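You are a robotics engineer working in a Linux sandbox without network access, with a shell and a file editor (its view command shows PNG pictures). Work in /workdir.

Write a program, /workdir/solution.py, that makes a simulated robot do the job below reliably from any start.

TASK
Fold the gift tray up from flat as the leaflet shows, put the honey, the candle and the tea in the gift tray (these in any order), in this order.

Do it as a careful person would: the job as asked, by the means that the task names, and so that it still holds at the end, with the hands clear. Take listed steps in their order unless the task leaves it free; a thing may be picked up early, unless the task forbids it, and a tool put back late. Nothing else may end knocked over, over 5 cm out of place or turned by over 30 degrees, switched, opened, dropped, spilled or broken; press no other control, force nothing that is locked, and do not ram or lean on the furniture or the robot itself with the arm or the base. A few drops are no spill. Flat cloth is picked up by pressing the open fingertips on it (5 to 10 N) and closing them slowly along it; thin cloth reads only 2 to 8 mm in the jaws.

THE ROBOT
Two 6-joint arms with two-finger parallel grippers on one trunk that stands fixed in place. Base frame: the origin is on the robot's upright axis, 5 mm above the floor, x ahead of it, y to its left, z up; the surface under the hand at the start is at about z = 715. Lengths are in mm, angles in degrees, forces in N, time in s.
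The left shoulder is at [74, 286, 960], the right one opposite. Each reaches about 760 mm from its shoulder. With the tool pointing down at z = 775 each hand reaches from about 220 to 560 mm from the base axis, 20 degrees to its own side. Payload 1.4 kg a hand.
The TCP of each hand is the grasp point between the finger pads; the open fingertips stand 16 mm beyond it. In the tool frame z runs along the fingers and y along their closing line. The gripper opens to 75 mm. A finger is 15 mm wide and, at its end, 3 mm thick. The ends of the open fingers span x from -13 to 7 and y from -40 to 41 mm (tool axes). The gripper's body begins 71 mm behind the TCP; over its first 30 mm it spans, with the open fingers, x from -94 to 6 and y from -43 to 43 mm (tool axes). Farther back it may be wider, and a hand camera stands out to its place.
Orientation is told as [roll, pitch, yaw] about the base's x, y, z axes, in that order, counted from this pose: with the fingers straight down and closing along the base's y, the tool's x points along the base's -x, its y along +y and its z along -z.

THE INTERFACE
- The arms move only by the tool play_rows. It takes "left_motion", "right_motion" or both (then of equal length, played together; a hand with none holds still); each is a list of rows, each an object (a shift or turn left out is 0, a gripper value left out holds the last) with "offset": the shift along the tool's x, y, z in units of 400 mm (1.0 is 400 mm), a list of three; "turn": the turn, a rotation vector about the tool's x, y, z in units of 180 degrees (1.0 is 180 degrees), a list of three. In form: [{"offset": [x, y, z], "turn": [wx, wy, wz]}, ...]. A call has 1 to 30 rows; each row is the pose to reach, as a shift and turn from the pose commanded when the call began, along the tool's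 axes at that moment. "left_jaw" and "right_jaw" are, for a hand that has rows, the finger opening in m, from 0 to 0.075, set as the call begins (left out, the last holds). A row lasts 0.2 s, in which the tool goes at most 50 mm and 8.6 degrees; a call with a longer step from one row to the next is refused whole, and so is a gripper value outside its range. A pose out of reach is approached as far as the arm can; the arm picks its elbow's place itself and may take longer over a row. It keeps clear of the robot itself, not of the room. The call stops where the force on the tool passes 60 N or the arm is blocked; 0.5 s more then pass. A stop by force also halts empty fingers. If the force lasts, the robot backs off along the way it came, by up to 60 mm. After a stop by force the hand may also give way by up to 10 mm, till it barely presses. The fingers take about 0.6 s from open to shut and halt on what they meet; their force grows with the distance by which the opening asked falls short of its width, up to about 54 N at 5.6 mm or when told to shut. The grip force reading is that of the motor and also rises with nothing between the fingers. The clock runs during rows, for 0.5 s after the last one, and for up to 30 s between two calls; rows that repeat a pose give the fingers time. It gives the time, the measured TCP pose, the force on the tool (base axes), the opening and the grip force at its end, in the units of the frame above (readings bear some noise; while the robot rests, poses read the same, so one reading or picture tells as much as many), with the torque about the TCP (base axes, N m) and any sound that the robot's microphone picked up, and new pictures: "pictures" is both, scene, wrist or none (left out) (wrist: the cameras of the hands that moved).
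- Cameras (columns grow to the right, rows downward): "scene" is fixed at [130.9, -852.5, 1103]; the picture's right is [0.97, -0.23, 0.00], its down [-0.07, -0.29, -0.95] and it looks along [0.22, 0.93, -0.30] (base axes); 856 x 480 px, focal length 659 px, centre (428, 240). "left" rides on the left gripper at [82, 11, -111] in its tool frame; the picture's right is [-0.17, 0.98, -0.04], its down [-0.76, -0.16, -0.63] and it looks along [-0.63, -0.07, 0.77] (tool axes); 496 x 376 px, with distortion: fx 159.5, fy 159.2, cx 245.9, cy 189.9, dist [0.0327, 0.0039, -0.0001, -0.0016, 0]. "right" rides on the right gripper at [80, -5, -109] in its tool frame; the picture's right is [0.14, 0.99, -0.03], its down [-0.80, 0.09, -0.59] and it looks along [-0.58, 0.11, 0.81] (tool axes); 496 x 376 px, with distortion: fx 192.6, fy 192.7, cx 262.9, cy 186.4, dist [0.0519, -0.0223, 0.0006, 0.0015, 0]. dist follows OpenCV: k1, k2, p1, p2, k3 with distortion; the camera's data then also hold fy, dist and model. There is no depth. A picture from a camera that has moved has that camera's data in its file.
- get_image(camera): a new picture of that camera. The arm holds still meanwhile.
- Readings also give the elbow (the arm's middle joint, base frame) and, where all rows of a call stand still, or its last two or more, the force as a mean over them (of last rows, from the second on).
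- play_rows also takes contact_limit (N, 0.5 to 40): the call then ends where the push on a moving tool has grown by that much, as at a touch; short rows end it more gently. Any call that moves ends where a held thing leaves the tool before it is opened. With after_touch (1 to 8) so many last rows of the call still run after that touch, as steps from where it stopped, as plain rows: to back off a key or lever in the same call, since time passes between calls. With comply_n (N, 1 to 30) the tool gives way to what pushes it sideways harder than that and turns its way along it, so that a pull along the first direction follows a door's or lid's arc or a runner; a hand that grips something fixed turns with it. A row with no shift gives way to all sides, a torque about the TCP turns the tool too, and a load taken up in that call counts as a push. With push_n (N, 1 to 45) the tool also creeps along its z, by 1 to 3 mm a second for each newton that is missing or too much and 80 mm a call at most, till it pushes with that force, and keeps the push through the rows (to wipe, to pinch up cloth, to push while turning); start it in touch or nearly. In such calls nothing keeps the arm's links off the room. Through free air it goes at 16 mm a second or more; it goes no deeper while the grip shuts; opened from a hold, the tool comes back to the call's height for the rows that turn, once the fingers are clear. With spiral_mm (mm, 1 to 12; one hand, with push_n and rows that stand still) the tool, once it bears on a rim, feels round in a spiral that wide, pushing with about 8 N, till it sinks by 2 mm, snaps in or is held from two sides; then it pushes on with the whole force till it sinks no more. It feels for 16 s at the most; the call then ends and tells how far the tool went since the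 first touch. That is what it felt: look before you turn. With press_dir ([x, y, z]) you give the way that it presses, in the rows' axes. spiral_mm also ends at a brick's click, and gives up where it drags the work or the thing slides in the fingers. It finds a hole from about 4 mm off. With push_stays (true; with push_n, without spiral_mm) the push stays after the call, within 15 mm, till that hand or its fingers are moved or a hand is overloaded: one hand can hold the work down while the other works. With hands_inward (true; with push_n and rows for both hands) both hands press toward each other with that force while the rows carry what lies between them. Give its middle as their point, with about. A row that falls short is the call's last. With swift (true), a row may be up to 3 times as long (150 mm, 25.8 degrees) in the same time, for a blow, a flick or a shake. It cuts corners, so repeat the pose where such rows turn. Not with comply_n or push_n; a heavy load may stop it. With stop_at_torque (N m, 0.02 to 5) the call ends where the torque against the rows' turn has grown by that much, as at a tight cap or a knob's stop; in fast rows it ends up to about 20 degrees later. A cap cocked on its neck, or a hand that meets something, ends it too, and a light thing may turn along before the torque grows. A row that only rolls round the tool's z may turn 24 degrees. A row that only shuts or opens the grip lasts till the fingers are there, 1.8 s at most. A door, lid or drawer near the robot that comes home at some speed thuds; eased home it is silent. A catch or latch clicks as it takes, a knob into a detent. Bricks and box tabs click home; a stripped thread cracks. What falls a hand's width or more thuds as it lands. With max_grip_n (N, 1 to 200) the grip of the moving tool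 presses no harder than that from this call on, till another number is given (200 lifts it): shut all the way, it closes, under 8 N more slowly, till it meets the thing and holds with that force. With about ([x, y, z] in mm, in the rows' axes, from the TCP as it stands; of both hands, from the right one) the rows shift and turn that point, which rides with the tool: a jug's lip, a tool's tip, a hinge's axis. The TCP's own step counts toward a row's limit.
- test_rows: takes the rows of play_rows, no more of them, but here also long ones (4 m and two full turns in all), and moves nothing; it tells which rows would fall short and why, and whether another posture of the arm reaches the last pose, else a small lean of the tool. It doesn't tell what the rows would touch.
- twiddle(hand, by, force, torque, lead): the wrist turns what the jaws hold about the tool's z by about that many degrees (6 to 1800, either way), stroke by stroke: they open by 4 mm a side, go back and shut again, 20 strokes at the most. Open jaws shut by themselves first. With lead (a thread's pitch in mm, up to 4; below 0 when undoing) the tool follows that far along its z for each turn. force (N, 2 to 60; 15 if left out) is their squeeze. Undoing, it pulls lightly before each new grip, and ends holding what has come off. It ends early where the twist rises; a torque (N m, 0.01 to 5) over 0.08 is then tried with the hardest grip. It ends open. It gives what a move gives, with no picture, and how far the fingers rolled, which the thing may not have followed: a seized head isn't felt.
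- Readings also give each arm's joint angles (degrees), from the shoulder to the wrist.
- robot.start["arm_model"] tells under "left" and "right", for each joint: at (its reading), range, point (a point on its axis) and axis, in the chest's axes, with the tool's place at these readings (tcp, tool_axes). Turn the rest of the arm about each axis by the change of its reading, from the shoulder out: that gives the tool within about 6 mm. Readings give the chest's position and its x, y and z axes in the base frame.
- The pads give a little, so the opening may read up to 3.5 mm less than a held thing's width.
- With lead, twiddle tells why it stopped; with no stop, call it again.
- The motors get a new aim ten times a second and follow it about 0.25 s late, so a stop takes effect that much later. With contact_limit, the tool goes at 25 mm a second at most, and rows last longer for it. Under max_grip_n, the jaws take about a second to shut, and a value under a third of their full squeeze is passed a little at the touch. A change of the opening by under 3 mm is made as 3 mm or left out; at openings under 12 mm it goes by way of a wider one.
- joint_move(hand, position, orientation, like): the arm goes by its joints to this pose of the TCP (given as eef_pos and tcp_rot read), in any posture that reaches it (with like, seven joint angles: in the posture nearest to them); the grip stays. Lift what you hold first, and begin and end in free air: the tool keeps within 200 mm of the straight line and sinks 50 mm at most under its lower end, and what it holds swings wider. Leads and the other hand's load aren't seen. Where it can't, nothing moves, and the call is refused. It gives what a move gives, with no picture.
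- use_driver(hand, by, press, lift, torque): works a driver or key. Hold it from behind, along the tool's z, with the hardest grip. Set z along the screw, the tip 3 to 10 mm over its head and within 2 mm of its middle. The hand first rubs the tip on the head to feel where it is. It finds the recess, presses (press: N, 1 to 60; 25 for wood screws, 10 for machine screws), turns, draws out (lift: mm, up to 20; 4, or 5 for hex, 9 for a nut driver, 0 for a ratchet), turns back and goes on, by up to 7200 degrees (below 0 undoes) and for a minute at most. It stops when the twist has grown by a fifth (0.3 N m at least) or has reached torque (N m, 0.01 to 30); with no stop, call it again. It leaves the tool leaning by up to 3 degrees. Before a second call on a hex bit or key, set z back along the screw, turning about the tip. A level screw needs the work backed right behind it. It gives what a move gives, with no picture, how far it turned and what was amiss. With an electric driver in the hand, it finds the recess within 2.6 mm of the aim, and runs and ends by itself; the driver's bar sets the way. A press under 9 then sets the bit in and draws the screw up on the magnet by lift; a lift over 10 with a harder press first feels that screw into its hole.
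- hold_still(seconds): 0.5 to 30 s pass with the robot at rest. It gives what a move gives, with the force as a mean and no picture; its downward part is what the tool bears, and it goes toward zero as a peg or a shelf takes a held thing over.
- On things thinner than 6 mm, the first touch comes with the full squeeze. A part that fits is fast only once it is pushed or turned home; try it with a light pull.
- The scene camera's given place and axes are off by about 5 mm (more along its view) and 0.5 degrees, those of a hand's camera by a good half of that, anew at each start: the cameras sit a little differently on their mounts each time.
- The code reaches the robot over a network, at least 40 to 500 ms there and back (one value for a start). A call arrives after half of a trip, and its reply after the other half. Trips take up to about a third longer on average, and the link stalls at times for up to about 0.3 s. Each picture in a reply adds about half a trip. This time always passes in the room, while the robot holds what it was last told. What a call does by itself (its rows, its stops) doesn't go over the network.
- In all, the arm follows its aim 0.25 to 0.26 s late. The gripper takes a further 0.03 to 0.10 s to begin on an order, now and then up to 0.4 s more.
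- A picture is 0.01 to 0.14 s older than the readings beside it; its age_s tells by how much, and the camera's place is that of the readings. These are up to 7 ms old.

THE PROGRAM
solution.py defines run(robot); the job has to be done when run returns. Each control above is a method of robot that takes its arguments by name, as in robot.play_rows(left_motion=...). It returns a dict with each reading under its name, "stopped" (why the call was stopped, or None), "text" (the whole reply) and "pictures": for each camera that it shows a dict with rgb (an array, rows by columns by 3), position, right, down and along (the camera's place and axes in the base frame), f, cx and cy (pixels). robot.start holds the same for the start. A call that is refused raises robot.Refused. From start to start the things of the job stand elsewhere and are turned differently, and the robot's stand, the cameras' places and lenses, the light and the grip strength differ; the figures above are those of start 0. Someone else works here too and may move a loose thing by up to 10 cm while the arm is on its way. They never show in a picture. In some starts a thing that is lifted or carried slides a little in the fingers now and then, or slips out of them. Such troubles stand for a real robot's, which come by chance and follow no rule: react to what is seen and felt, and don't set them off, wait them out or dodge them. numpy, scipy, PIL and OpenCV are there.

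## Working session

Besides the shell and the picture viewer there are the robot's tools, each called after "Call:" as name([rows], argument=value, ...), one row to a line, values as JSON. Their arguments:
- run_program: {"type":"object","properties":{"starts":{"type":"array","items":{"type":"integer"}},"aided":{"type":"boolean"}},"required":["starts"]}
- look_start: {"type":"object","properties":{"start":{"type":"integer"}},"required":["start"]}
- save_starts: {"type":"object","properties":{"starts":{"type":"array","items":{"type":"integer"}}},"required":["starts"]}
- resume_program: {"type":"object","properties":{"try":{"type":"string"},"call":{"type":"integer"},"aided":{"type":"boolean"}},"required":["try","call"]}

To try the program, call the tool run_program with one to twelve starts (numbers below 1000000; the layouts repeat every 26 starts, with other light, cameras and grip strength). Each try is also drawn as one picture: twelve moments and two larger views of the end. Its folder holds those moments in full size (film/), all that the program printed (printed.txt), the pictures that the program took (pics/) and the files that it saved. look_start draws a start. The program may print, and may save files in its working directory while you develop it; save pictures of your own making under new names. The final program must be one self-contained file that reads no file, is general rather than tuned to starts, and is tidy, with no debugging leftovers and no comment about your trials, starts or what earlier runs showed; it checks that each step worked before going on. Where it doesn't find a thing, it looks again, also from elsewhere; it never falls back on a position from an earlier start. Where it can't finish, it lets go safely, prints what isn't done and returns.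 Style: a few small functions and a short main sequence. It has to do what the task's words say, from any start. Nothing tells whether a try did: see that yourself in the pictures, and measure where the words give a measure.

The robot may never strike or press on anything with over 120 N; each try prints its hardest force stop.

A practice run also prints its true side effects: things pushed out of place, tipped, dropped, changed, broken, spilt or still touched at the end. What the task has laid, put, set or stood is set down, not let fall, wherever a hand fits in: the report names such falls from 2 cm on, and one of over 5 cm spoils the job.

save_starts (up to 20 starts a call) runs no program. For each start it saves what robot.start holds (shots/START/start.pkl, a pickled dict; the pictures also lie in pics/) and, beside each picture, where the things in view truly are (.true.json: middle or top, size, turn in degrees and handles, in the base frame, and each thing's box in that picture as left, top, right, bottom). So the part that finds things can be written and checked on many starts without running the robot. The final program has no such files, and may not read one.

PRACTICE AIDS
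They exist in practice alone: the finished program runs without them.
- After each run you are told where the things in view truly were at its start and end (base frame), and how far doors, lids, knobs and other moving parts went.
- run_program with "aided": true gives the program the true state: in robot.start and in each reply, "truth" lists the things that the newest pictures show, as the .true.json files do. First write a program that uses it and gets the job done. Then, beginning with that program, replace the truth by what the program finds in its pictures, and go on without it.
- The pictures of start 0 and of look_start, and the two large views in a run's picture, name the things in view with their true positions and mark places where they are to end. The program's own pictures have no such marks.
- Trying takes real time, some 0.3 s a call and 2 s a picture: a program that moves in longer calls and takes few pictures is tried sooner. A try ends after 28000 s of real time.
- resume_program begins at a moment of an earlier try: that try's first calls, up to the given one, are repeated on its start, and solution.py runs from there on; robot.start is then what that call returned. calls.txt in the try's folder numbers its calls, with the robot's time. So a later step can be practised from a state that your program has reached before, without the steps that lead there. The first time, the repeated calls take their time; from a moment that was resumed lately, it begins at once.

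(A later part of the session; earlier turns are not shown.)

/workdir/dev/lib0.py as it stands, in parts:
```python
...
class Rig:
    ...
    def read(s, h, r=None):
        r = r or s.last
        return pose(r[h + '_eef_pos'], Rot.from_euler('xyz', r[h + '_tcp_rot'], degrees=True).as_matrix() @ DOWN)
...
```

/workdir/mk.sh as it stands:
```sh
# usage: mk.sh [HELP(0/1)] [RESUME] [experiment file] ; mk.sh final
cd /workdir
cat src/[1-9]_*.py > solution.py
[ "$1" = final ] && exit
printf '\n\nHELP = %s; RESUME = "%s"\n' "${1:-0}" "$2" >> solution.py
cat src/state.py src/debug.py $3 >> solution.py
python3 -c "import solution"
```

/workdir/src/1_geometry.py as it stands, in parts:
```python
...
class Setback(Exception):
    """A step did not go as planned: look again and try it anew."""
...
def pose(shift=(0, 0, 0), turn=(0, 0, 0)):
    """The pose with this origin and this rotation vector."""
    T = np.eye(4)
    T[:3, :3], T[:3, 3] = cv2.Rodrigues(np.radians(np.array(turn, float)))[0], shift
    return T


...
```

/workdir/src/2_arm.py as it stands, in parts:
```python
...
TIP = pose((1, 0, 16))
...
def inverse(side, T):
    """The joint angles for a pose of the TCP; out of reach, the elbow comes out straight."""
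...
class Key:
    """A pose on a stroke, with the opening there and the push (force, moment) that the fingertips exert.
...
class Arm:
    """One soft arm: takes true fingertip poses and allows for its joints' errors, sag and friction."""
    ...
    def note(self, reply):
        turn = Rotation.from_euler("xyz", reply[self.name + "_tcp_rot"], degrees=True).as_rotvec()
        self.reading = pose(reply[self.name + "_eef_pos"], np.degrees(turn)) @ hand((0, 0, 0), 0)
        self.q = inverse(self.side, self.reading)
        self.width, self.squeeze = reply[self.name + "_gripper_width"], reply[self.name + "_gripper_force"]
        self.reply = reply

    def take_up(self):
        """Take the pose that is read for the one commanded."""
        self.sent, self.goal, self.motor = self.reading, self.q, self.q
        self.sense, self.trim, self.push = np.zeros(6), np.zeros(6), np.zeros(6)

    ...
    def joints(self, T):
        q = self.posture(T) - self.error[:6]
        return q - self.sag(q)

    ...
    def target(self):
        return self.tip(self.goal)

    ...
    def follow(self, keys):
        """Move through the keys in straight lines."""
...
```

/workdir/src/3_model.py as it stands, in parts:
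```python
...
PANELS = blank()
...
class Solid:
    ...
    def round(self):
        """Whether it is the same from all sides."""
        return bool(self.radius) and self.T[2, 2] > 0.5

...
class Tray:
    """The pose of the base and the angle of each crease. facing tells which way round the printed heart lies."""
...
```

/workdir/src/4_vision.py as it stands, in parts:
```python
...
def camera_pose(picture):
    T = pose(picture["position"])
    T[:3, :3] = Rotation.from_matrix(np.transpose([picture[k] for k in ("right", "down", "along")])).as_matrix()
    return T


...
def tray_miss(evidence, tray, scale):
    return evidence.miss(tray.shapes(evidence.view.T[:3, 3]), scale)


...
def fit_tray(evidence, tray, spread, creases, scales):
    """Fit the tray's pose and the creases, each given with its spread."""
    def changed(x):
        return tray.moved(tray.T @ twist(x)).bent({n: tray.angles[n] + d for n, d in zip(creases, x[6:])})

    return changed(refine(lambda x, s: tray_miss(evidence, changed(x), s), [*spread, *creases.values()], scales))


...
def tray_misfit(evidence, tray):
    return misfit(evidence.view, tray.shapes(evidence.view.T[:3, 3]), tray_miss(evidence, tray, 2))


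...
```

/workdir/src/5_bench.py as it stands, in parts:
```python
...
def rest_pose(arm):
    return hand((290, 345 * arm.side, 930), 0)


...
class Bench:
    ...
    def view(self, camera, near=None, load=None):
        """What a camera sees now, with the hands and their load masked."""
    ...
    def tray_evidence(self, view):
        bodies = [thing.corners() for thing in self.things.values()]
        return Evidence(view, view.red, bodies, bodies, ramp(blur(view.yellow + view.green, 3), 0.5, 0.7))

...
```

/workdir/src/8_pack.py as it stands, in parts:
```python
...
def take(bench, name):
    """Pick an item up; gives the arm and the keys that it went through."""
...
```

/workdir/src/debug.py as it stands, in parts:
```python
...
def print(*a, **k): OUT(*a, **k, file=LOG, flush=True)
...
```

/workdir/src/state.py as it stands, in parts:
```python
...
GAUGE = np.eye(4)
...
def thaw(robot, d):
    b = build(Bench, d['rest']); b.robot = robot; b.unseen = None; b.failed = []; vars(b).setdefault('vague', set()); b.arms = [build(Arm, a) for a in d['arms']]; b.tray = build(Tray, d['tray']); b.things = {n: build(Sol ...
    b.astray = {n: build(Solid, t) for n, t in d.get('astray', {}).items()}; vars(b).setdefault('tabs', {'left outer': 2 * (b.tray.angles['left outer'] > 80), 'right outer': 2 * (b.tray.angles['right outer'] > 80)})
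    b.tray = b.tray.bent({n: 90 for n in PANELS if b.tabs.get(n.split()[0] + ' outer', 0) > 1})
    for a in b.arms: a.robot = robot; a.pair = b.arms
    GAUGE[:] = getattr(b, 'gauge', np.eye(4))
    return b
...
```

View /tmp/m.png

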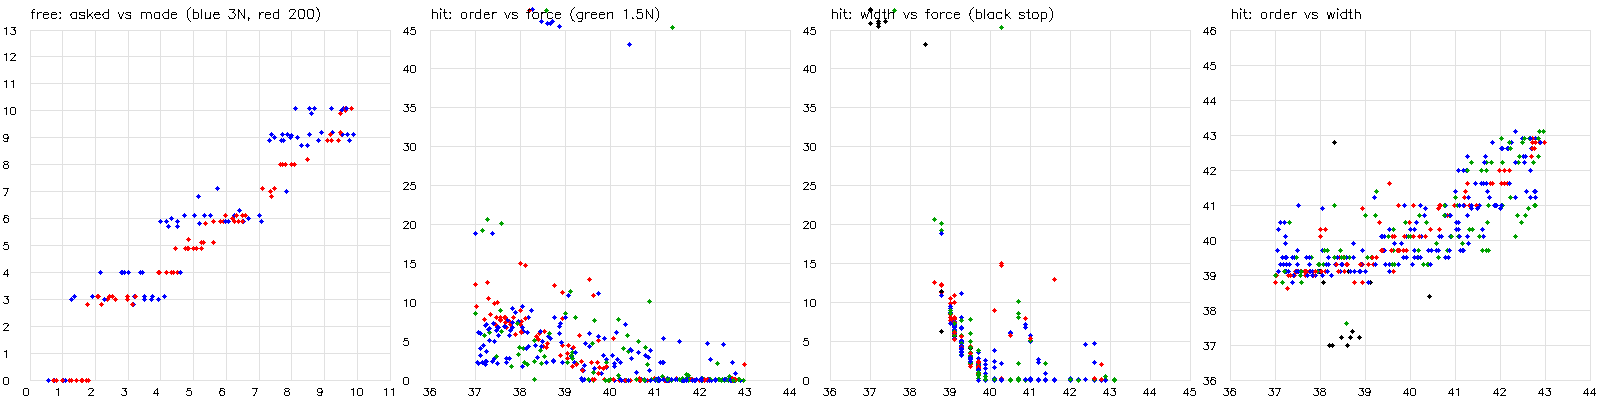

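```bash
cd /workdir && awk '$1>=708 && $1<=731 {printf "%s:%.1f ", $1, $2-t} {t=$2}' runs/132_start79/calls.txt; echo; grep -n crack runs/127_start*/log.txt; for r in 127_start18 127_start67; do n=$(grep -m1 crack runs/$r/log.txt | sed 's/#//; s/ .*//'); awk -v n=$n '$1>=n-6 && $1<=n+3 {printf "%s:%.1f ", $1, $2-t} {t=$2}' runs/$r/calls.txt; echo; done; grep GRIP runs/127_start18/log.txt | cut -c1-160 | head -4
cat > dev/exp_tea2.py <<'E'
def experiment(b):
    def jaw(arm, w, g=200, n=1):
        t0 = b.robot.time
        r = b.robot.robot.play_rows(**{arm.name + '_motion': [{}] * n, arm.name + '_jaw': float(w) / 1000, 'max_grip_n': g}); arm.note(r); b.robot.time = r['time']
        print('J %.1f>%.1f/%.1f(%.1f)%s%s' % (w, arm.width, arm.squeeze, r['time'] - t0, ' STOP' * bool(r['stopped']), ' CRACK' * ('crack' in r['text'])))
        if 'crack' in r['text']: raise Setback('over')
    def close_on(s, width, force):
        jaw(s, 47.5)
        while s.squeeze < 0.45 and s.width > 43: jaw(s, s.width + 3); jaw(s, s.width - 4)
        w = s.width
        for over in [2] * 8 + [3] * 8 + [4] * 4 + [5] * 3 + [6, 6, 7, 7, 8, 9, 10]:
            jaw(s, w + 4); jaw(s, w - over)
        raise Setback('over')
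    Arm.close_on = close_on
    with suppress(Setback): take(b, 'tea')
E
sh mk.sh 0 132_start79/s685 dev/exp_tea2.py
```

```text
708:1.0 709:1.2 710:1.5 711:1.1 712:1.5 713:1.5 714:1.1 715:1.0 716:1.5 717:1.7 718:1.0 719:1.5 720:1.6 721:1.2 722:1.5 723:1.3 724:1.5 725:1.2 726:1.1 727:1.0 728:1.5 729:1.3 730:2.5 731:8.9 
runs/127_start18/log.txt:120:#123 TEXT heard: crack
runs/127_start67/log.txt:226:#224 TEXT heard: crack
117:1.5 118:1.1 119:1.1 120:1.6 121:1.6 122:1.5 123:1.6 124:1.6 125:1.2 126:1.1 
218:1.0 219:1.4 220:1.2 221:1.5 222:1.2 223:0.9 224:1.9 225:1.4 226:1.0 227:1.0 
GRIP tea est 56.9 w 56.6 g 2.9 then 56.6 2.4 z -5.8 56.4/3.5 56.4/2.7 56.8/2.0 52.0/2.6 51.8/3.3 51.8/3.4 51.8/2.9
GRIP tea est 56.9 w 52.2 g 1.7 then 52.2 1.1 z -5.5 52.0/2.4 51.8/2.8 52.2/2.5 52.0/2.4 52.2/1.6 52.7/1.7 52.2/2.0
GRIP tea est 56.9 w 51.8 g 3.2 then 51.8 2.6 z -5.1 51.8/2.9 52.2/1.7 51.8/2.5 52.2/2.1 52.4/1.6 52.0/1.9 51.8/2.9
GRIP tea est 40.0 w 41.4 g 2.8 then 41.4 1.9 z -4.8 41.2/2.6 41.4/2.2 41.2/2.9 41.4/1.6 41.2/2.6 41.4/2.0 41.2/2.8
```

Call:
resume_program(try="132_start79", call=685, aided=true)

```text
start 79: the program ran to its end; ended at 1434 s after 48 calls; force stops 0; side effects: gift tea broken; picture: runs/133_start79/film.png
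truly, at the start (base frame, mm): gift tray middle [331.0, 6.0, 728.0], turned -126.0 degrees; honey middle [536.0, 274.0, 757.0], turned 123.0 degrees; gift tray inside top [334.0, 3.0, 729.0], turned -126.0 degrees; candle middle [203.0, -351.0, 762.0], turned 82.0 degrees; tea middle [441.0, -353.0, 762.0], turned 138.0 degrees; gift tray right back ear middle [328.0, -153.0, 728.0], turned to 0.0 degrees (shut 90.0, open 0.0); gift tray front wall middle [256.0, 61.0, 728.0], turned to 0.0 degrees (shut 90.0, open 0.0); gift tray right wall top middle [236.0, -123.0, 728.0], turned to 0.0 degrees (shut 90.0, open 0.0); gift tray right outer wall middle [254.0, -99.0, 728.0], turned to 0.0 degrees (shut 90.0, open 0.0); gift tray right inner wall middle [219.0, -147.0, 728.0], turned to 0.0 degrees (shut 90.0, open 0.0); gift tray left front ear middle [333.0, 164.0, 728.0], turned to 0.0 degrees (shut 90.0, open 0.0); gift tray back wall middle [406.0, -50.0, 728.0], turned to 0.0 degrees (shut 90.0, open 0.0); gift tray right front ear middle [180.0, -44.0, 728.0], turned to 0.0 degrees (shut 90.0, open 0.0); gift tray left outer wall middle [408.0, 110.0, 728.0], turned to 0.0 degrees (shut 90.0, open 0.0); gift tray left wall top middle [425.0, 134.0, 728.0], turned to 0.0 degrees (shut 90.0, open 0.0); gift tray left inner wall middle [443.0, 158.0, 728.0], turned to 0.0 degrees (shut 90.0, open 0.0)
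truly, at the end (base frame, mm): gift tray middle [375.0, -2.0, 728.0], turned -92.0 degrees; honey middle [355.0, -49.0, 760.0], turned 82.0 degrees; gift tray inside top [379.0, -2.0, 729.0], turned -92.0 degrees; candle middle [351.0, 54.0, 765.0], turned 69.0 degrees; tea middle [441.0, -354.0, 762.0], turned 138.0 degrees; gift tray right outer wall middle [372.0, -106.0, 754.0], turned to 89.5 degrees (shut 90.0, open 0.0); gift tray right wall top middle [372.0, -102.0, 780.0], turned to 93.7 degrees (shut 90.0, open 0.0); gift tray right inner wall middle [373.0, -98.0, 754.0], turned to 85.6 degrees (shut 90.0, open 0.0); gift tray right front ear middle [336.0, -101.0, 753.0], turned to 89.6 degrees (shut 90.0, open 0.0); gift tray left wall top middle [378.0, 98.0, 781.0], turned to 90.0 degrees (shut 90.0, open 0.0); gift tray left outer wall middle [378.0, 101.0, 754.0], turned to 89.5 degrees (shut 90.0, open 0.0); gift tray left inner wall middle [378.0, 94.0, 755.0], turned to 89.2 degrees (shut 90.0, open 0.0); gift tray back wall middle [442.0, -4.0, 754.0], turned to 89.4 degrees (shut 90.0, open 0.0); gift tray front wall middle [309.0, 0.0, 754.0], turned to 90.0 degrees (shut 90.0, open 0.0); leaflet middle [656.0, 21.0, 846.0], turned -101.0 degrees
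truly, parts that move: gift tray right back ear turns from 90 (shut) to 0 (open) degrees: 0 at the start, -55.6 to 148.2 on the way, 89.6 at the end; gift tray front wall turns from 90 (shut) to 0 (open) degrees: 0 at the start, 0 to 159.5 on the way, 90 at the end; gift tray right wall top turns from 90 (shut) to 0 (open) degrees: 0 at the start, 0 to 99.9 on the way, 93.7 at the end; gift tray right outer wall turns from 90 (shut) to 0 (open) degrees: 0 at the start, 0 to 90.5 on the way, 89.5 at the end; gift tray right inner wall turns from 90 (shut) to 0 (open) degrees: 0 at the start, -0.3 to 119.5 on the way, 85.6 at the end; gift tray left front ear turns from 90 (shut) to 0 (open) degrees: 0 at the start, -73.9 to 151.6 on the way, 89.6 at the end; gift tray back wall turns from 90 (shut) to 0 (open) degrees: 0 at the start, 0 to 153.8 on the way, 89.4 at the end; gift tray right front ear turns from 90 (shut) to 0 (open) degrees: 0 at the start, -73.9 to 154.5 on the way, 89.6 at the end
END calls 696 time 1433.7 cpu 9
```

```bash
cd /workdir; grep '^J' runs/133_start79/log.txt | cut -c3- | tr '\n' ' '
```

```text
47.5>47.5/0.1(1.3) 50.5>50.5/0.0(1.6) 46.5>46.4/0.1(1.0) 49.4>49.4/0.1(1.5) 45.4>45.6/0.1(1.3) 48.6>48.6/0.0(1.0) 44.6>44.6/0.1(1.5) 47.6>47.5/0.1(1.6) 43.5>43.5/0.0(1.5) 46.5>46.4/0.1(1.5) 42.4>42.7/0.7(5.9) 46.7>46.7/0.0(1.2) 40.7>41.6/5.2(1.2) 46.7>46.4/0.1(1.5) 40.7>41.6/5.7(1.2) 46.7>46.4/0.0(1.2) 40.7>41.6/5.7(1.3) 46.7>46.4/0.0(1.0) 40.7>41.6/5.7(1.2) 46.7>46.4/0.0(1.2) 40.7>41.3/6.0(1.1) 46.7>46.4/0.1(1.2) 40.7>41.3/5.7(1.2) 46.7>46.4/0.0(1.3) 40.7>41.3/5.2(1.0) 46.7>46.4/0.1(1.2) 40.7>41.3/6.1(1.2) 46.7>46.4/0.1(1.1) 39.7>41.0/9.1(1.2) 46.7>47.0/0.1(1.2) 39.7>40.2/10.3(1.5) 46.7>46.2/0.0(1.0) 39.7>40.5/7.6(1.2) 46.7>46.4/0.0(1.2) 39.7>40.8/6.6(1.3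) 46.7>46.7/0.0(1.0) 39.7>39.4/0.2(2.0) STOP CRACK 
```

```bash
cd /workdir && python3 - <<'E'
import pickle, numpy as np
d=pickle.load(open('/workdir/runs/126_start54/jaw.pkl','rb'))
print([(r[0],round(r[1],1),round(r[2],1),r[3],r[4],r[5],r[6],round(r[9],1)) for r in d if r[9]>2.2])
h=[(i,r) for i,r in enumerate(d) if r[0]=='hit']
print('big',[(i,round(r[1],1),round(r[2],1),r[3],r[4],r[5],r[6]) for i,r in h if r[6]>25])
print('200',' '.join('%.1f:%d>%.1f/%.0f'%(r[1]-round(r[1]-r[2]),round(r[1]-r[2]),r[5],r[6]) for i,r in sorted(h,key=lambda x:x[1][1]-round(x[1][1]-x[1][2])) if r[3]==200 and r[2]<40.3))
E
awk '{d=$2-t; if (d>2.4 && NR>690) printf "%s:%.1f ", $1, d} {t=$2}' runs/133_start79/calls.txt; echo; python3 - <<'E'
import re
for s in (18,54,67):
    T={}; t=0
    for l in open(f'/workdir/runs/127_start{s}/calls.txt'):
        p=l.split()
        if p[0].isdigit(): T[int(p[0])]=float(p[1])-t; t=float(p[1])
    R=[(int(m[1]),float(m[2]),float(m[3])) for l in open(f'/workdir/runs/127_start{s}/log.txt') if (m:=re.match(r'\s*\.(\d+) .* w ([\d.]+) g ([\d.]+)',l))]
    out=[]
    for a,b,c in zip(R,R[1:],R[2:]):
        if 2.4<b[1]-a[1]<3.6 and 2.5<b[1]-c[1]<5.5 and (c[2]>0.5 or T[c[0]]>1.7): out.append('%.1f>%.1f%s'%(a[2],c[2],'(%.1f)'%T[c[0]] if T[c[0]]>1.7 else ''))
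    print(s,' '.join(out))
E
```

```text
[('hit', 46.2, 38.1, 3, 3, 40.9, 6.7, 2.2), ('hit', 46.5, 37.7, 3, 3, 39.1, 6.9, 2.2), ('hit', 49.0, 37.5, 3, 3, 39.1, 6.8, 2.6), ('hit', 48.5, 38.0, 3, 3, 39.1, 7.5, 2.5), ('hit', 47.7, 38.4, 3, 3, 39.1, 6.2, 2.2), ('hit', 46.7, 37.6, 1.5, 1, 39.1, 6.3, 2.2)]
big [(333, 48.6, 41.4, 1.5, 1, 40.3, 45.3), (375, 47.7, 40.4, 3, 3, 38.4, 43.2), (465, 46.0, 38.7, 3, 1, 37.4, 46.1), (517, 48.6, 38.6, 1.5, 1, 37.6, 47.5), (529, 46.4, 38.9, 3, 1, 37.2, 45.4), (551, 48.5, 38.5, 3, 3, 37.2, 46.1), (671, 45.8, 38.7, 3, 3, 37.2, 45.9), (703, 45.8, 38.7, 3, 3, 37.2, 45.8), (951, 48.5, 38.3, 3, 3, 37.0, 47.6), (1055, 48.3, 38.6, 3, 3, 37.0, 45.9), (1075, 46.7, 38.2, 200, 1, 37.0, 47.5)]
200 37.1:11>39.0/10 37.2:9>39.0/10 37.2:9>39.0/10 37.2:12>39.1/7 37.3:10>39.0/8 37.4:8>39.1/10 37.5:10>39.0/8 37.5:9>39.0/8 37.5:10>38.8/12 37.6:11>39.1/8 37.6:7>39.1/8 37.6:8>39.1/8 37.6:8>39.1/8 37.6:11>38.6/13 37.7:10>39.1/8 37.7:9>39.1/7 37.7:10>39.0/8 37.7:10>39.1/8 37.9:9>39.1/7 38.0:11>39.0/8 38.1:10>39.1/6 38.2:8>39.1/8 38.2:7>39.1/7 38.2:8>39.1/6 38.2:8>39.1/6 38.3:10>40.3/15 38.3:9>40.1/9 38.3:10>39.1/6 38.4:7>39.1/7 38.4:8>39.3/6 38.4:8>39.1/5 38.5:10>40.3/15 38.5:10>39.5/6 38.5:10>39.1/7 38.5:8>39.3/5 38.5:9>39.3/4 38.6:10>39.3/4 38.6:10>39.3/3 38.7:8>39.3/4 38.7:9>39.3/4 38.7:8>37.0/48 38.8:7>39.5/4 38.8:10>39.5/3 39.0:7>39.5/2 39.1:8>39.5/2 39.1:8>39.5/3 39.2:10>38.8/11 39.2:7>38.8/12 39.3:8>39.7/2 39.3:9>39.7/2 39.4:7>41.6/13 39.4:7>40.9/8 39.4:7>40.5/6 39.4:7>39.7/2 39.4:6>39.7/2 39.4:10>39.7/1 39.4:7>39.7/2 39.5:9>40.5/0 39.5:7>39.7/1 39.9:7>41.0/5 40.0:6>41.0/5 40.0:9>40.1/0 40.0:6>40.1/0 40.0:6>40.1/0 40.0:5>40.1/0 40.1:7>39.1/11 40.2:6>40.1/0 40.3:7>39.7/2
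707:5.9 
18 0.4>1.5 1.5>2.7 0.2>1.4 1.4>3.5 0.0>1.3 1.3>2.7 0.3>2.0 0.2>0.9 0.9>2.6 0.0>1.5 1.5>3.3 0.1>1.3 1.3>3.4 0.0>1.4 1.4>2.9 0.3>1.7 0.0>1.4 1.4>2.4 0.0>1.1 1.1>2.8 0.0>2.5 0.1>1.4 1.4>2.4 0.0>1.6 0.0>1.7 0.1>0.9 0.9>2.0 0.1>1.0 1.0>3.0 0.1>1.1 1.1>2.9 0.0>1.7 0.1>0.8 0.8>2.5 0.0>2.1 0.1>1.6 0.1>0.8 0.8>1.9 0.1>1.3 1.3>2.9 0.4>2.6 0.1>1.1 1.1>2.6 0.1>2.2 0.0>0.7 0.7>2.9 0.1>1.6 0.1>0.9 0.9>2.6 0.0>2.0 0.0>1.1(5.9) 1.1>2.8 14.8>1.3
54 0.1>2.2 0.0>1.5 1.5>3.9 0.1>2.0 0.1>0.4(5.7) 0.4>3.3 0.1>1.5 1.5>4.0 0.1>1.3 1.3>4.0 0.0>1.4 1.4>3.6 0.0>1.3 1.3>4.0 0.5>4.2 0.1>1.9 0.1>0.6(5.8) 0.6>3.6 0.1>1.0 1.0>4.0 0.0>2.1 0.1>0.9 0.9>3.4 0.1>1.4 1.4>4.0 0.0>1.3 1.3>4.1 0.1>1.6 0.2>3.4 0.1>1.0 1.0>4.1 0.4>1.5 1.5>3.7 0.1>1.3 1.3>3.7 0.0>1.5 1.5>3.6 0.0>1.5 1.5>4.4 0.0>1.3 1.3>4.2 0.1>0.6 0.1>0.6 0.6>1.8 0.3>3.7 0.1>0.9 0.9>3.7 0.5>1.2 1.2>3.8 0.1>2.4 0.0>0.8(5.8) 0.8>3.4 0.0>1.6 0.2>3.8 19.6>1.6 16.2>2.1
67 0.0>1.6 0.0>0.6 0.4>2.2 0.1>1.7(5.8) 0.1>1.2 1.2>2.8 0.0>2.1 0.1>1.5 1.5>3.5 0.0>1.9 0.4>3.1 0.0>1.4 1.4>7.8 0.0>1.2 1.2>3.3 0.2>0.1(1.9) 0.0>10.2 0.1>1.8 0.0>1.3(5.7) 1.3>11.3 0.1>1.9 0.1>1.5 1.5>10.3 0.1>1.8 0.5>8.0 0.1>0.6 0.6>2.4 0.0>1.6 0.3>10.1 0.1>1.7 0.2>0.8(5.8) 0.8>10.4 26.6>2.9 22.4>2.3
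```

```bash
cd /workdir && cat > dev/exp_tea3.py <<'E'
def experiment(b):
    R = []; rng = np.random.default_rng(0)
    def jaw(arm, w, g=200, rows=[{}]):
        t0, w0 = b.robot.time, arm.width
        r = b.robot.robot.play_rows(**{arm.name + '_motion': rows, arm.name + '_jaw': float(w) / 1000, 'max_grip_n': g}); arm.note(r); b.robot.time = r['time']
        if r['stopped']: arm.take_up()
        return w0, w, arm.width, arm.squeeze, bool(r['stopped']), 'crack' in r['text'], r['time'] - t0
    MOVE = [{'offset': [0, 0, 0.6 / 400]}, {}]
    V = [(4, 200, [{}]), (3, 200, [{}]), (4, 200, MOVE), (4, 10, [{}]), (3, 5, [{}]), (3, 1, [{}])]
    def close_on(s, width, force):
        T = s.target(); jaw(s, 30); jaw(s, 46.7)
        for block, roll in enumerate((0, 3, -3, 1.5)):
            s.follow([Key(T @ pose(turn=(roll, 0, 0)), 46.7, exact=True)])
            for i in range(72):
                v, k = i % 6, (0, 1, 1, 2)[i // 6 % 4]; m, g, rows = V[v]
                jaw(s, 44.7); jaw(s, 36.7 - k + m)
                R.append((block, v, k, *jaw(s, s.width - m, g, rows)))
        pickle.dump(R, open('jaw.pkl', 'wb')); jaw(s, 70)
        raise Setback('over')
    Arm.close_on = close_on
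    with suppress(Setback): take(b, 'tea')
E
sh mk.sh 0 132_start79/s685 dev/exp_tea3.py
cat > c11.py <<'E'
import sys,json,glob,pickle
src=''.join(open(f).read() for f in sorted(glob.glob('/workdir/src/[1-9]_*.py')))+open('/workdir/src/state.py').read()
exec(src)
class R: pass
d,n,truth=pickle.load(open('runs/132_start76/s300.pkl','rb')); b=thaw(R(),d)
print(b.tray.T[:3,3],GAUGE[:3,3])
A=dict.fromkeys(PANELS,0); A.update({'front wall':90,'back wall':90,'left front ear':-31,'right front ear':-28,'left back ear':-21,'right back ear':-21})
b.tray=Tray(pose((370,-47,b.tray.T[2,3]),(0,0,-3)),A,b.tray.facing)
out=[]
for k in ['320_left','341_left','327_left']:
    p=json.load(open('runs/131_start76/pics/%s.json'%k)); p['rgb']=cv2.imread('runs/131_start76/pics/%s.png'%k)[...,::-1]
    a=b.arms[0]; a.q=inverse(1,camera_pose(p)@inv(a.mount)@inv(TIP)); a.push=np.zeros(6); a.width=0
    o=b.arms[1]; o.q=o.joints(rest_pose(o)); o.push=np.zeros(6)
    b.robot.get_image=lambda camera: {'pictures':{camera:p}}
    v=b.view('left'); e=b.tray_evidence(v)
    t=fit_tray(e,b.tray,(15,15,1.5,.5,.5,6),{n:3 for n in A if A[n]},(4,2,1)); print(k,tray_misfit(e,t),t.T[:3,3])
    m=tray_miss(e,t,1).reshape(v.red.shape)
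    out.append(np.hstack([v.rgb[...,::-1],np.dstack([v.red*255]*3),np.dstack([-m*255,v.hidden*80,m*255])]).clip(0,255))
cv2.imwrite('/tmp/m.png',cv2.resize(np.vstack(out[:1]),None,fx=0.9,fy=0.9))
E
python3 c11.py
```

```text
Traceback (most recent call last):
  File "/workdir/c11.py", line 5, in <module>
    d,n,truth=pickle.load(open('runs/132_start76/s300.pkl','rb')); b=thaw(R(),d)
                          ~~~~^^^^^^^^^^^^^^^^^^^^^^^^^^^^^^^^^^
FileNotFoundError: [Errno 2] No such file or directory: 'runs/132_start76/s300.pkl'
```

View /tmp/m.png

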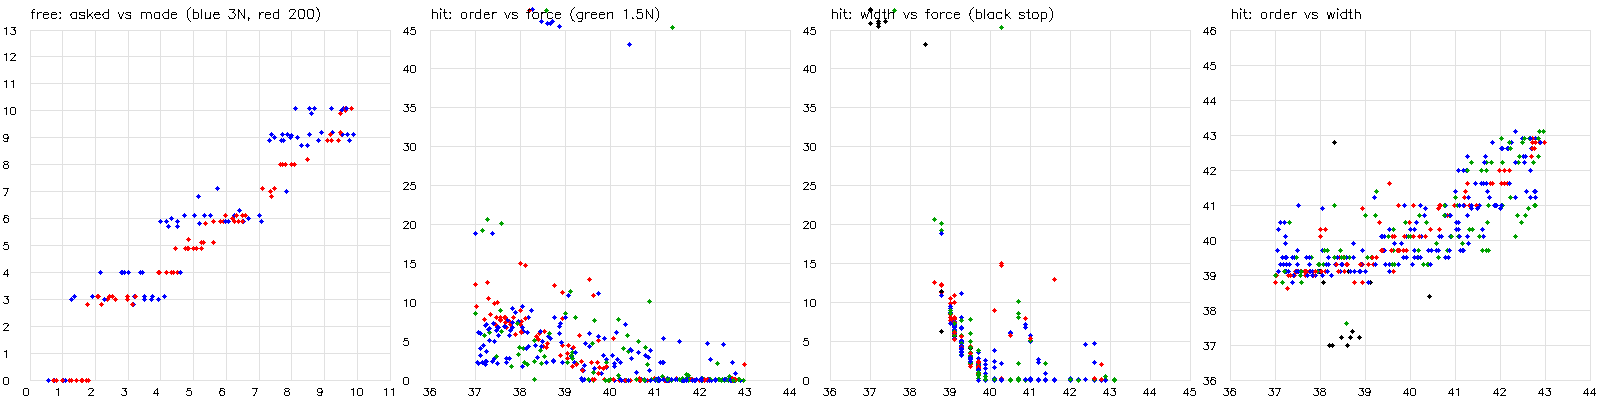

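Call:
resume_program(try="132_start79", call=685, aided=true)

```text
start 79: the program ran to its end; ended at 2477 s after 891 calls; force stops 0; side effects: gift tea broken; picture: runs/134_start79/film.png
truly, at the start (base frame, mm): gift tray middle [331.0, 6.0, 728.0], turned -126.0 degrees; honey middle [536.0, 274.0, 757.0], turned 123.0 degrees; gift tray inside top [334.0, 3.0, 729.0], turned -126.0 degrees; candle middle [203.0, -351.0, 762.0], turned 82.0 degrees; tea middle [441.0, -353.0, 762.0], turned 138.0 degrees; gift tray right back ear middle [328.0, -153.0, 728.0], turned to 0.0 degrees (shut 90.0, open 0.0); gift tray front wall middle [256.0, 61.0, 728.0], turned to 0.0 degrees (shut 90.0, open 0.0); gift tray right wall top middle [236.0, -123.0, 728.0], turned to 0.0 degrees (shut 90.0, open 0.0); gift tray right outer wall middle [254.0, -99.0, 728.0], turned to 0.0 degrees (shut 90.0, open 0.0); gift tray right inner wall middle [219.0, -147.0, 728.0], turned to 0.0 degrees (shut 90.0, open 0.0); gift tray left front ear middle [333.0, 164.0, 728.0], turned to 0.0 degrees (shut 90.0, open 0.0); gift tray back wall middle [406.0, -50.0, 728.0], turned to 0.0 degrees (shut 90.0, open 0.0); gift tray right front ear middle [180.0, -44.0, 728.0], turned to 0.0 degrees (shut 90.0, open 0.0); gift tray left outer wall middle [408.0, 110.0, 728.0], turned to 0.0 degrees (shut 90.0, open 0.0); gift tray left wall top middle [425.0, 134.0, 728.0], turned to 0.0 degrees (shut 90.0, open 0.0); gift tray left inner wall middle [443.0, 158.0, 728.0], turned to 0.0 degrees (shut 90.0, open 0.0)
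truly, at the end (base frame, mm): gift tray middle [375.0, -2.0, 728.0], turned -92.0 degrees; honey middle [355.0, -49.0, 760.0], turned 82.0 degrees; gift tray inside top [379.0, -2.0, 729.0], turned -92.0 degrees; candle middle [351.0, 54.0, 765.0], turned 69.0 degrees; tea middle [442.0, -353.0, 762.0], turned 138.0 degrees; gift tray right outer wall middle [372.0, -106.0, 754.0], turned to 89.5 degrees (shut 90.0, open 0.0); gift tray right wall top middle [372.0, -102.0, 780.0], turned to 93.7 degrees (shut 90.0, open 0.0); gift tray right inner wall middle [373.0, -98.0, 754.0], turned to 85.6 degrees (shut 90.0, open 0.0); gift tray right front ear middle [336.0, -101.0, 753.0], turned to 89.6 degrees (shut 90.0, open 0.0); gift tray left wall top middle [378.0, 98.0, 781.0], turned to 90.0 degrees (shut 90.0, open 0.0); gift tray left outer wall middle [378.0, 101.0, 754.0], turned to 89.5 degrees (shut 90.0, open 0.0); gift tray left inner wall middle [378.0, 94.0, 755.0], turned to 89.2 degrees (shut 90.0, open 0.0); gift tray back wall middle [442.0, -4.0, 754.0], turned to 89.4 degrees (shut 90.0, open 0.0); gift tray front wall middle [309.0, 0.0, 754.0], turned to 90.0 degrees (shut 90.0, open 0.0); leaflet middle [656.0, 21.0, 846.0], turned -101.0 degrees
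truly, parts that move: gift tray right back ear turns from 90 (shut) to 0 (open) degrees: 0 at the start, 0 to 0 on the way, 0 at the end; gift tray front wall turns from 90 (shut) to 0 (open) degrees: 0 at the start, 0 to 90 on the way, 90 at the end; gift tray right wall top turns from 90 (shut) to 0 (open) degrees: 0 at the start, 0 to 93.7 on the way, 93.7 at the end; gift tray right outer wall turns from 90 (shut) to 0 (open) degrees: 0 at the start, 0 to 89.5 on the way, 89.5 at the end; gift tray right inner wall turns from 90 (shut) to 0 (open) degrees: 0 at the start, 0 to 85.6 on the way, 85.6 at the end; gift tray left front ear turns from 90 (shut) to 0 (open) degrees: 0 at the start, 0 to 0 on the way, 0 at the end; gift tray back wall turns from 90 (shut) to 0 (open) degrees: 0 at the start, 0 to 89.4 on the way, 89.4 at the end; gift tray right front ear turns from 90 (shut) to 0 (open) degrees: 0 at the start, 0 to 89.6 on the way, 89.6 at the end
END calls 709 time 2476.6 cpu 10
```

```bash
cd /workdir; cat > g21.py <<'E'
import pickle,sys
R=pickle.load(open('/workdir/runs/%s/jaw.pkl'%sys.argv[1],'rb'))
for v in sorted({r[1] for r in R}):
    print('V%d'%v,' | '.join('k%d '%k+' '.join('%.0f%s'%(r[6],'S'*r[7]) for r in R if r[1]==v and r[2]==k) for k in sorted({r[2] for r in R})))
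E
python3 g21.py 134_start79
```

```text
V0 k0 0 0 0 0 0 0 0 0 0 0 0 0 | k1 0 0 0 0 0 0 0 0 0 0 0 0 0 0 0 0 0 0 0 0 0 0 0 0 | k2 0 0 0 0 0 0 1 0 0 0 0 0
V1 k0 0 0 0 0 0 0 0 0 0 0 0 0 | k1 0 0 0 0 0 0 0 0 0 0 0 0 0 0 0 0 0 0 0 0 0 0 0 0 | k2 0 0 0 0 0 0 0 0 0 0 0 0
V2 k0 0 0 0 0 0 0 0 0 0 0 0 0 | k1 0 0 0 0 0 0 0 0 0 0 0 0 0 0 0 0 0 0 0 0 0 0 0 0 | k2 0 0 0 0 0 0 0 0 0 0 0 0
V3 k0 0 0 0 0 0 0 0 0 0 0 0 0 | k1 0 0 0 0 0 0 0 0 0 0 0 0 0 0 0 0 0 0 0 0 0 0 0 0 | k2 0 0 0 0 0 0 0 0 0 0 0 0
V4 k0 0 0 0 0 0 0 0 0 0 0 0 0 | k1 0 0 0 0 0 0 0 0 0 0 0 0 2 0 0 0 0 0 0 0 0 0 0 0 | k2 0 0 0 0 0 2 2 0 0 0 2 0
V5 k0 0 0 0 0 0 0 0 0 0 0 0 0 | k1 0 0 0 0 0 0 0 0 0 0 0 0 0 0 0 0 0 0 0 0 0 0 0 0 | k2 0 0 0 0 0 0 0 0 0 0 1 0
```

```bash
cd /workdir && cat mk.sh && wc -l src/*.py && ls runs/132_start76/*.pkl && ls runs/131_start76 | head -20
```

```text
# usage: mk.sh [HELP(0/1)] [RESUME] [experiment file] ; mk.sh final
cd /workdir
cat src/[1-9]_*.py > solution.py
[ "$1" = final ] && exit
printf '\n\nHELP = %s; RESUME = "%s"\n' "${1:-0}" "$2" >> solution.py
cat src/state.py src/debug.py $3 >> solution.py
python3 -c "import solution"
   85 src/1_geometry.py
  257 src/2_arm.py
  143 src/3_model.py
  266 src/4_vision.py
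  153 src/5_bench.py
  145 src/5_look.py
  348 src/6_strokes.py
  169 src/7_fold.py
  151 src/8_pack.py
   20 src/9_main.py
   76 src/debug.py
   34 src/state.py
 1847 total
runs/132_start76/data.pkl
runs/132_start76/record.pkl
runs/132_start76/s101.pkl
runs/132_start76/s119.pkl
runs/132_start76/s151.pkl
runs/132_start76/s172.pkl
runs/132_start76/s190.pkl
runs/132_start76/s206.pkl
runs/132_start76/s224.pkl
runs/132_start76/s253.pkl
runs/132_start76/s284.pkl
runs/132_start76/s307.pkl
runs/132_start76/s316.pkl
runs/132_start76/s338.pkl
runs/132_start76/s403.pkl
runs/132_start76/s426.pkl
runs/132_start76/s46.pkl
runs/132_start76/s473.pkl
runs/132_start76/s501.pkl
runs/132_start76/s512.pkl
runs/132_start76/s579.pkl
runs/132_start76/s606.pkl
runs/132_start76/s653.pkl
runs/132_start76/s669.pkl
runs/132_start76/s67.pkl
runs/132_start76/s760.pkl
runs/132_start76/s797.pkl
runs/132_start76/s842.pkl
runs/132_start76/s85.pkl
calls.txt
film
film.png
pics
printed.txt
solution.py
```

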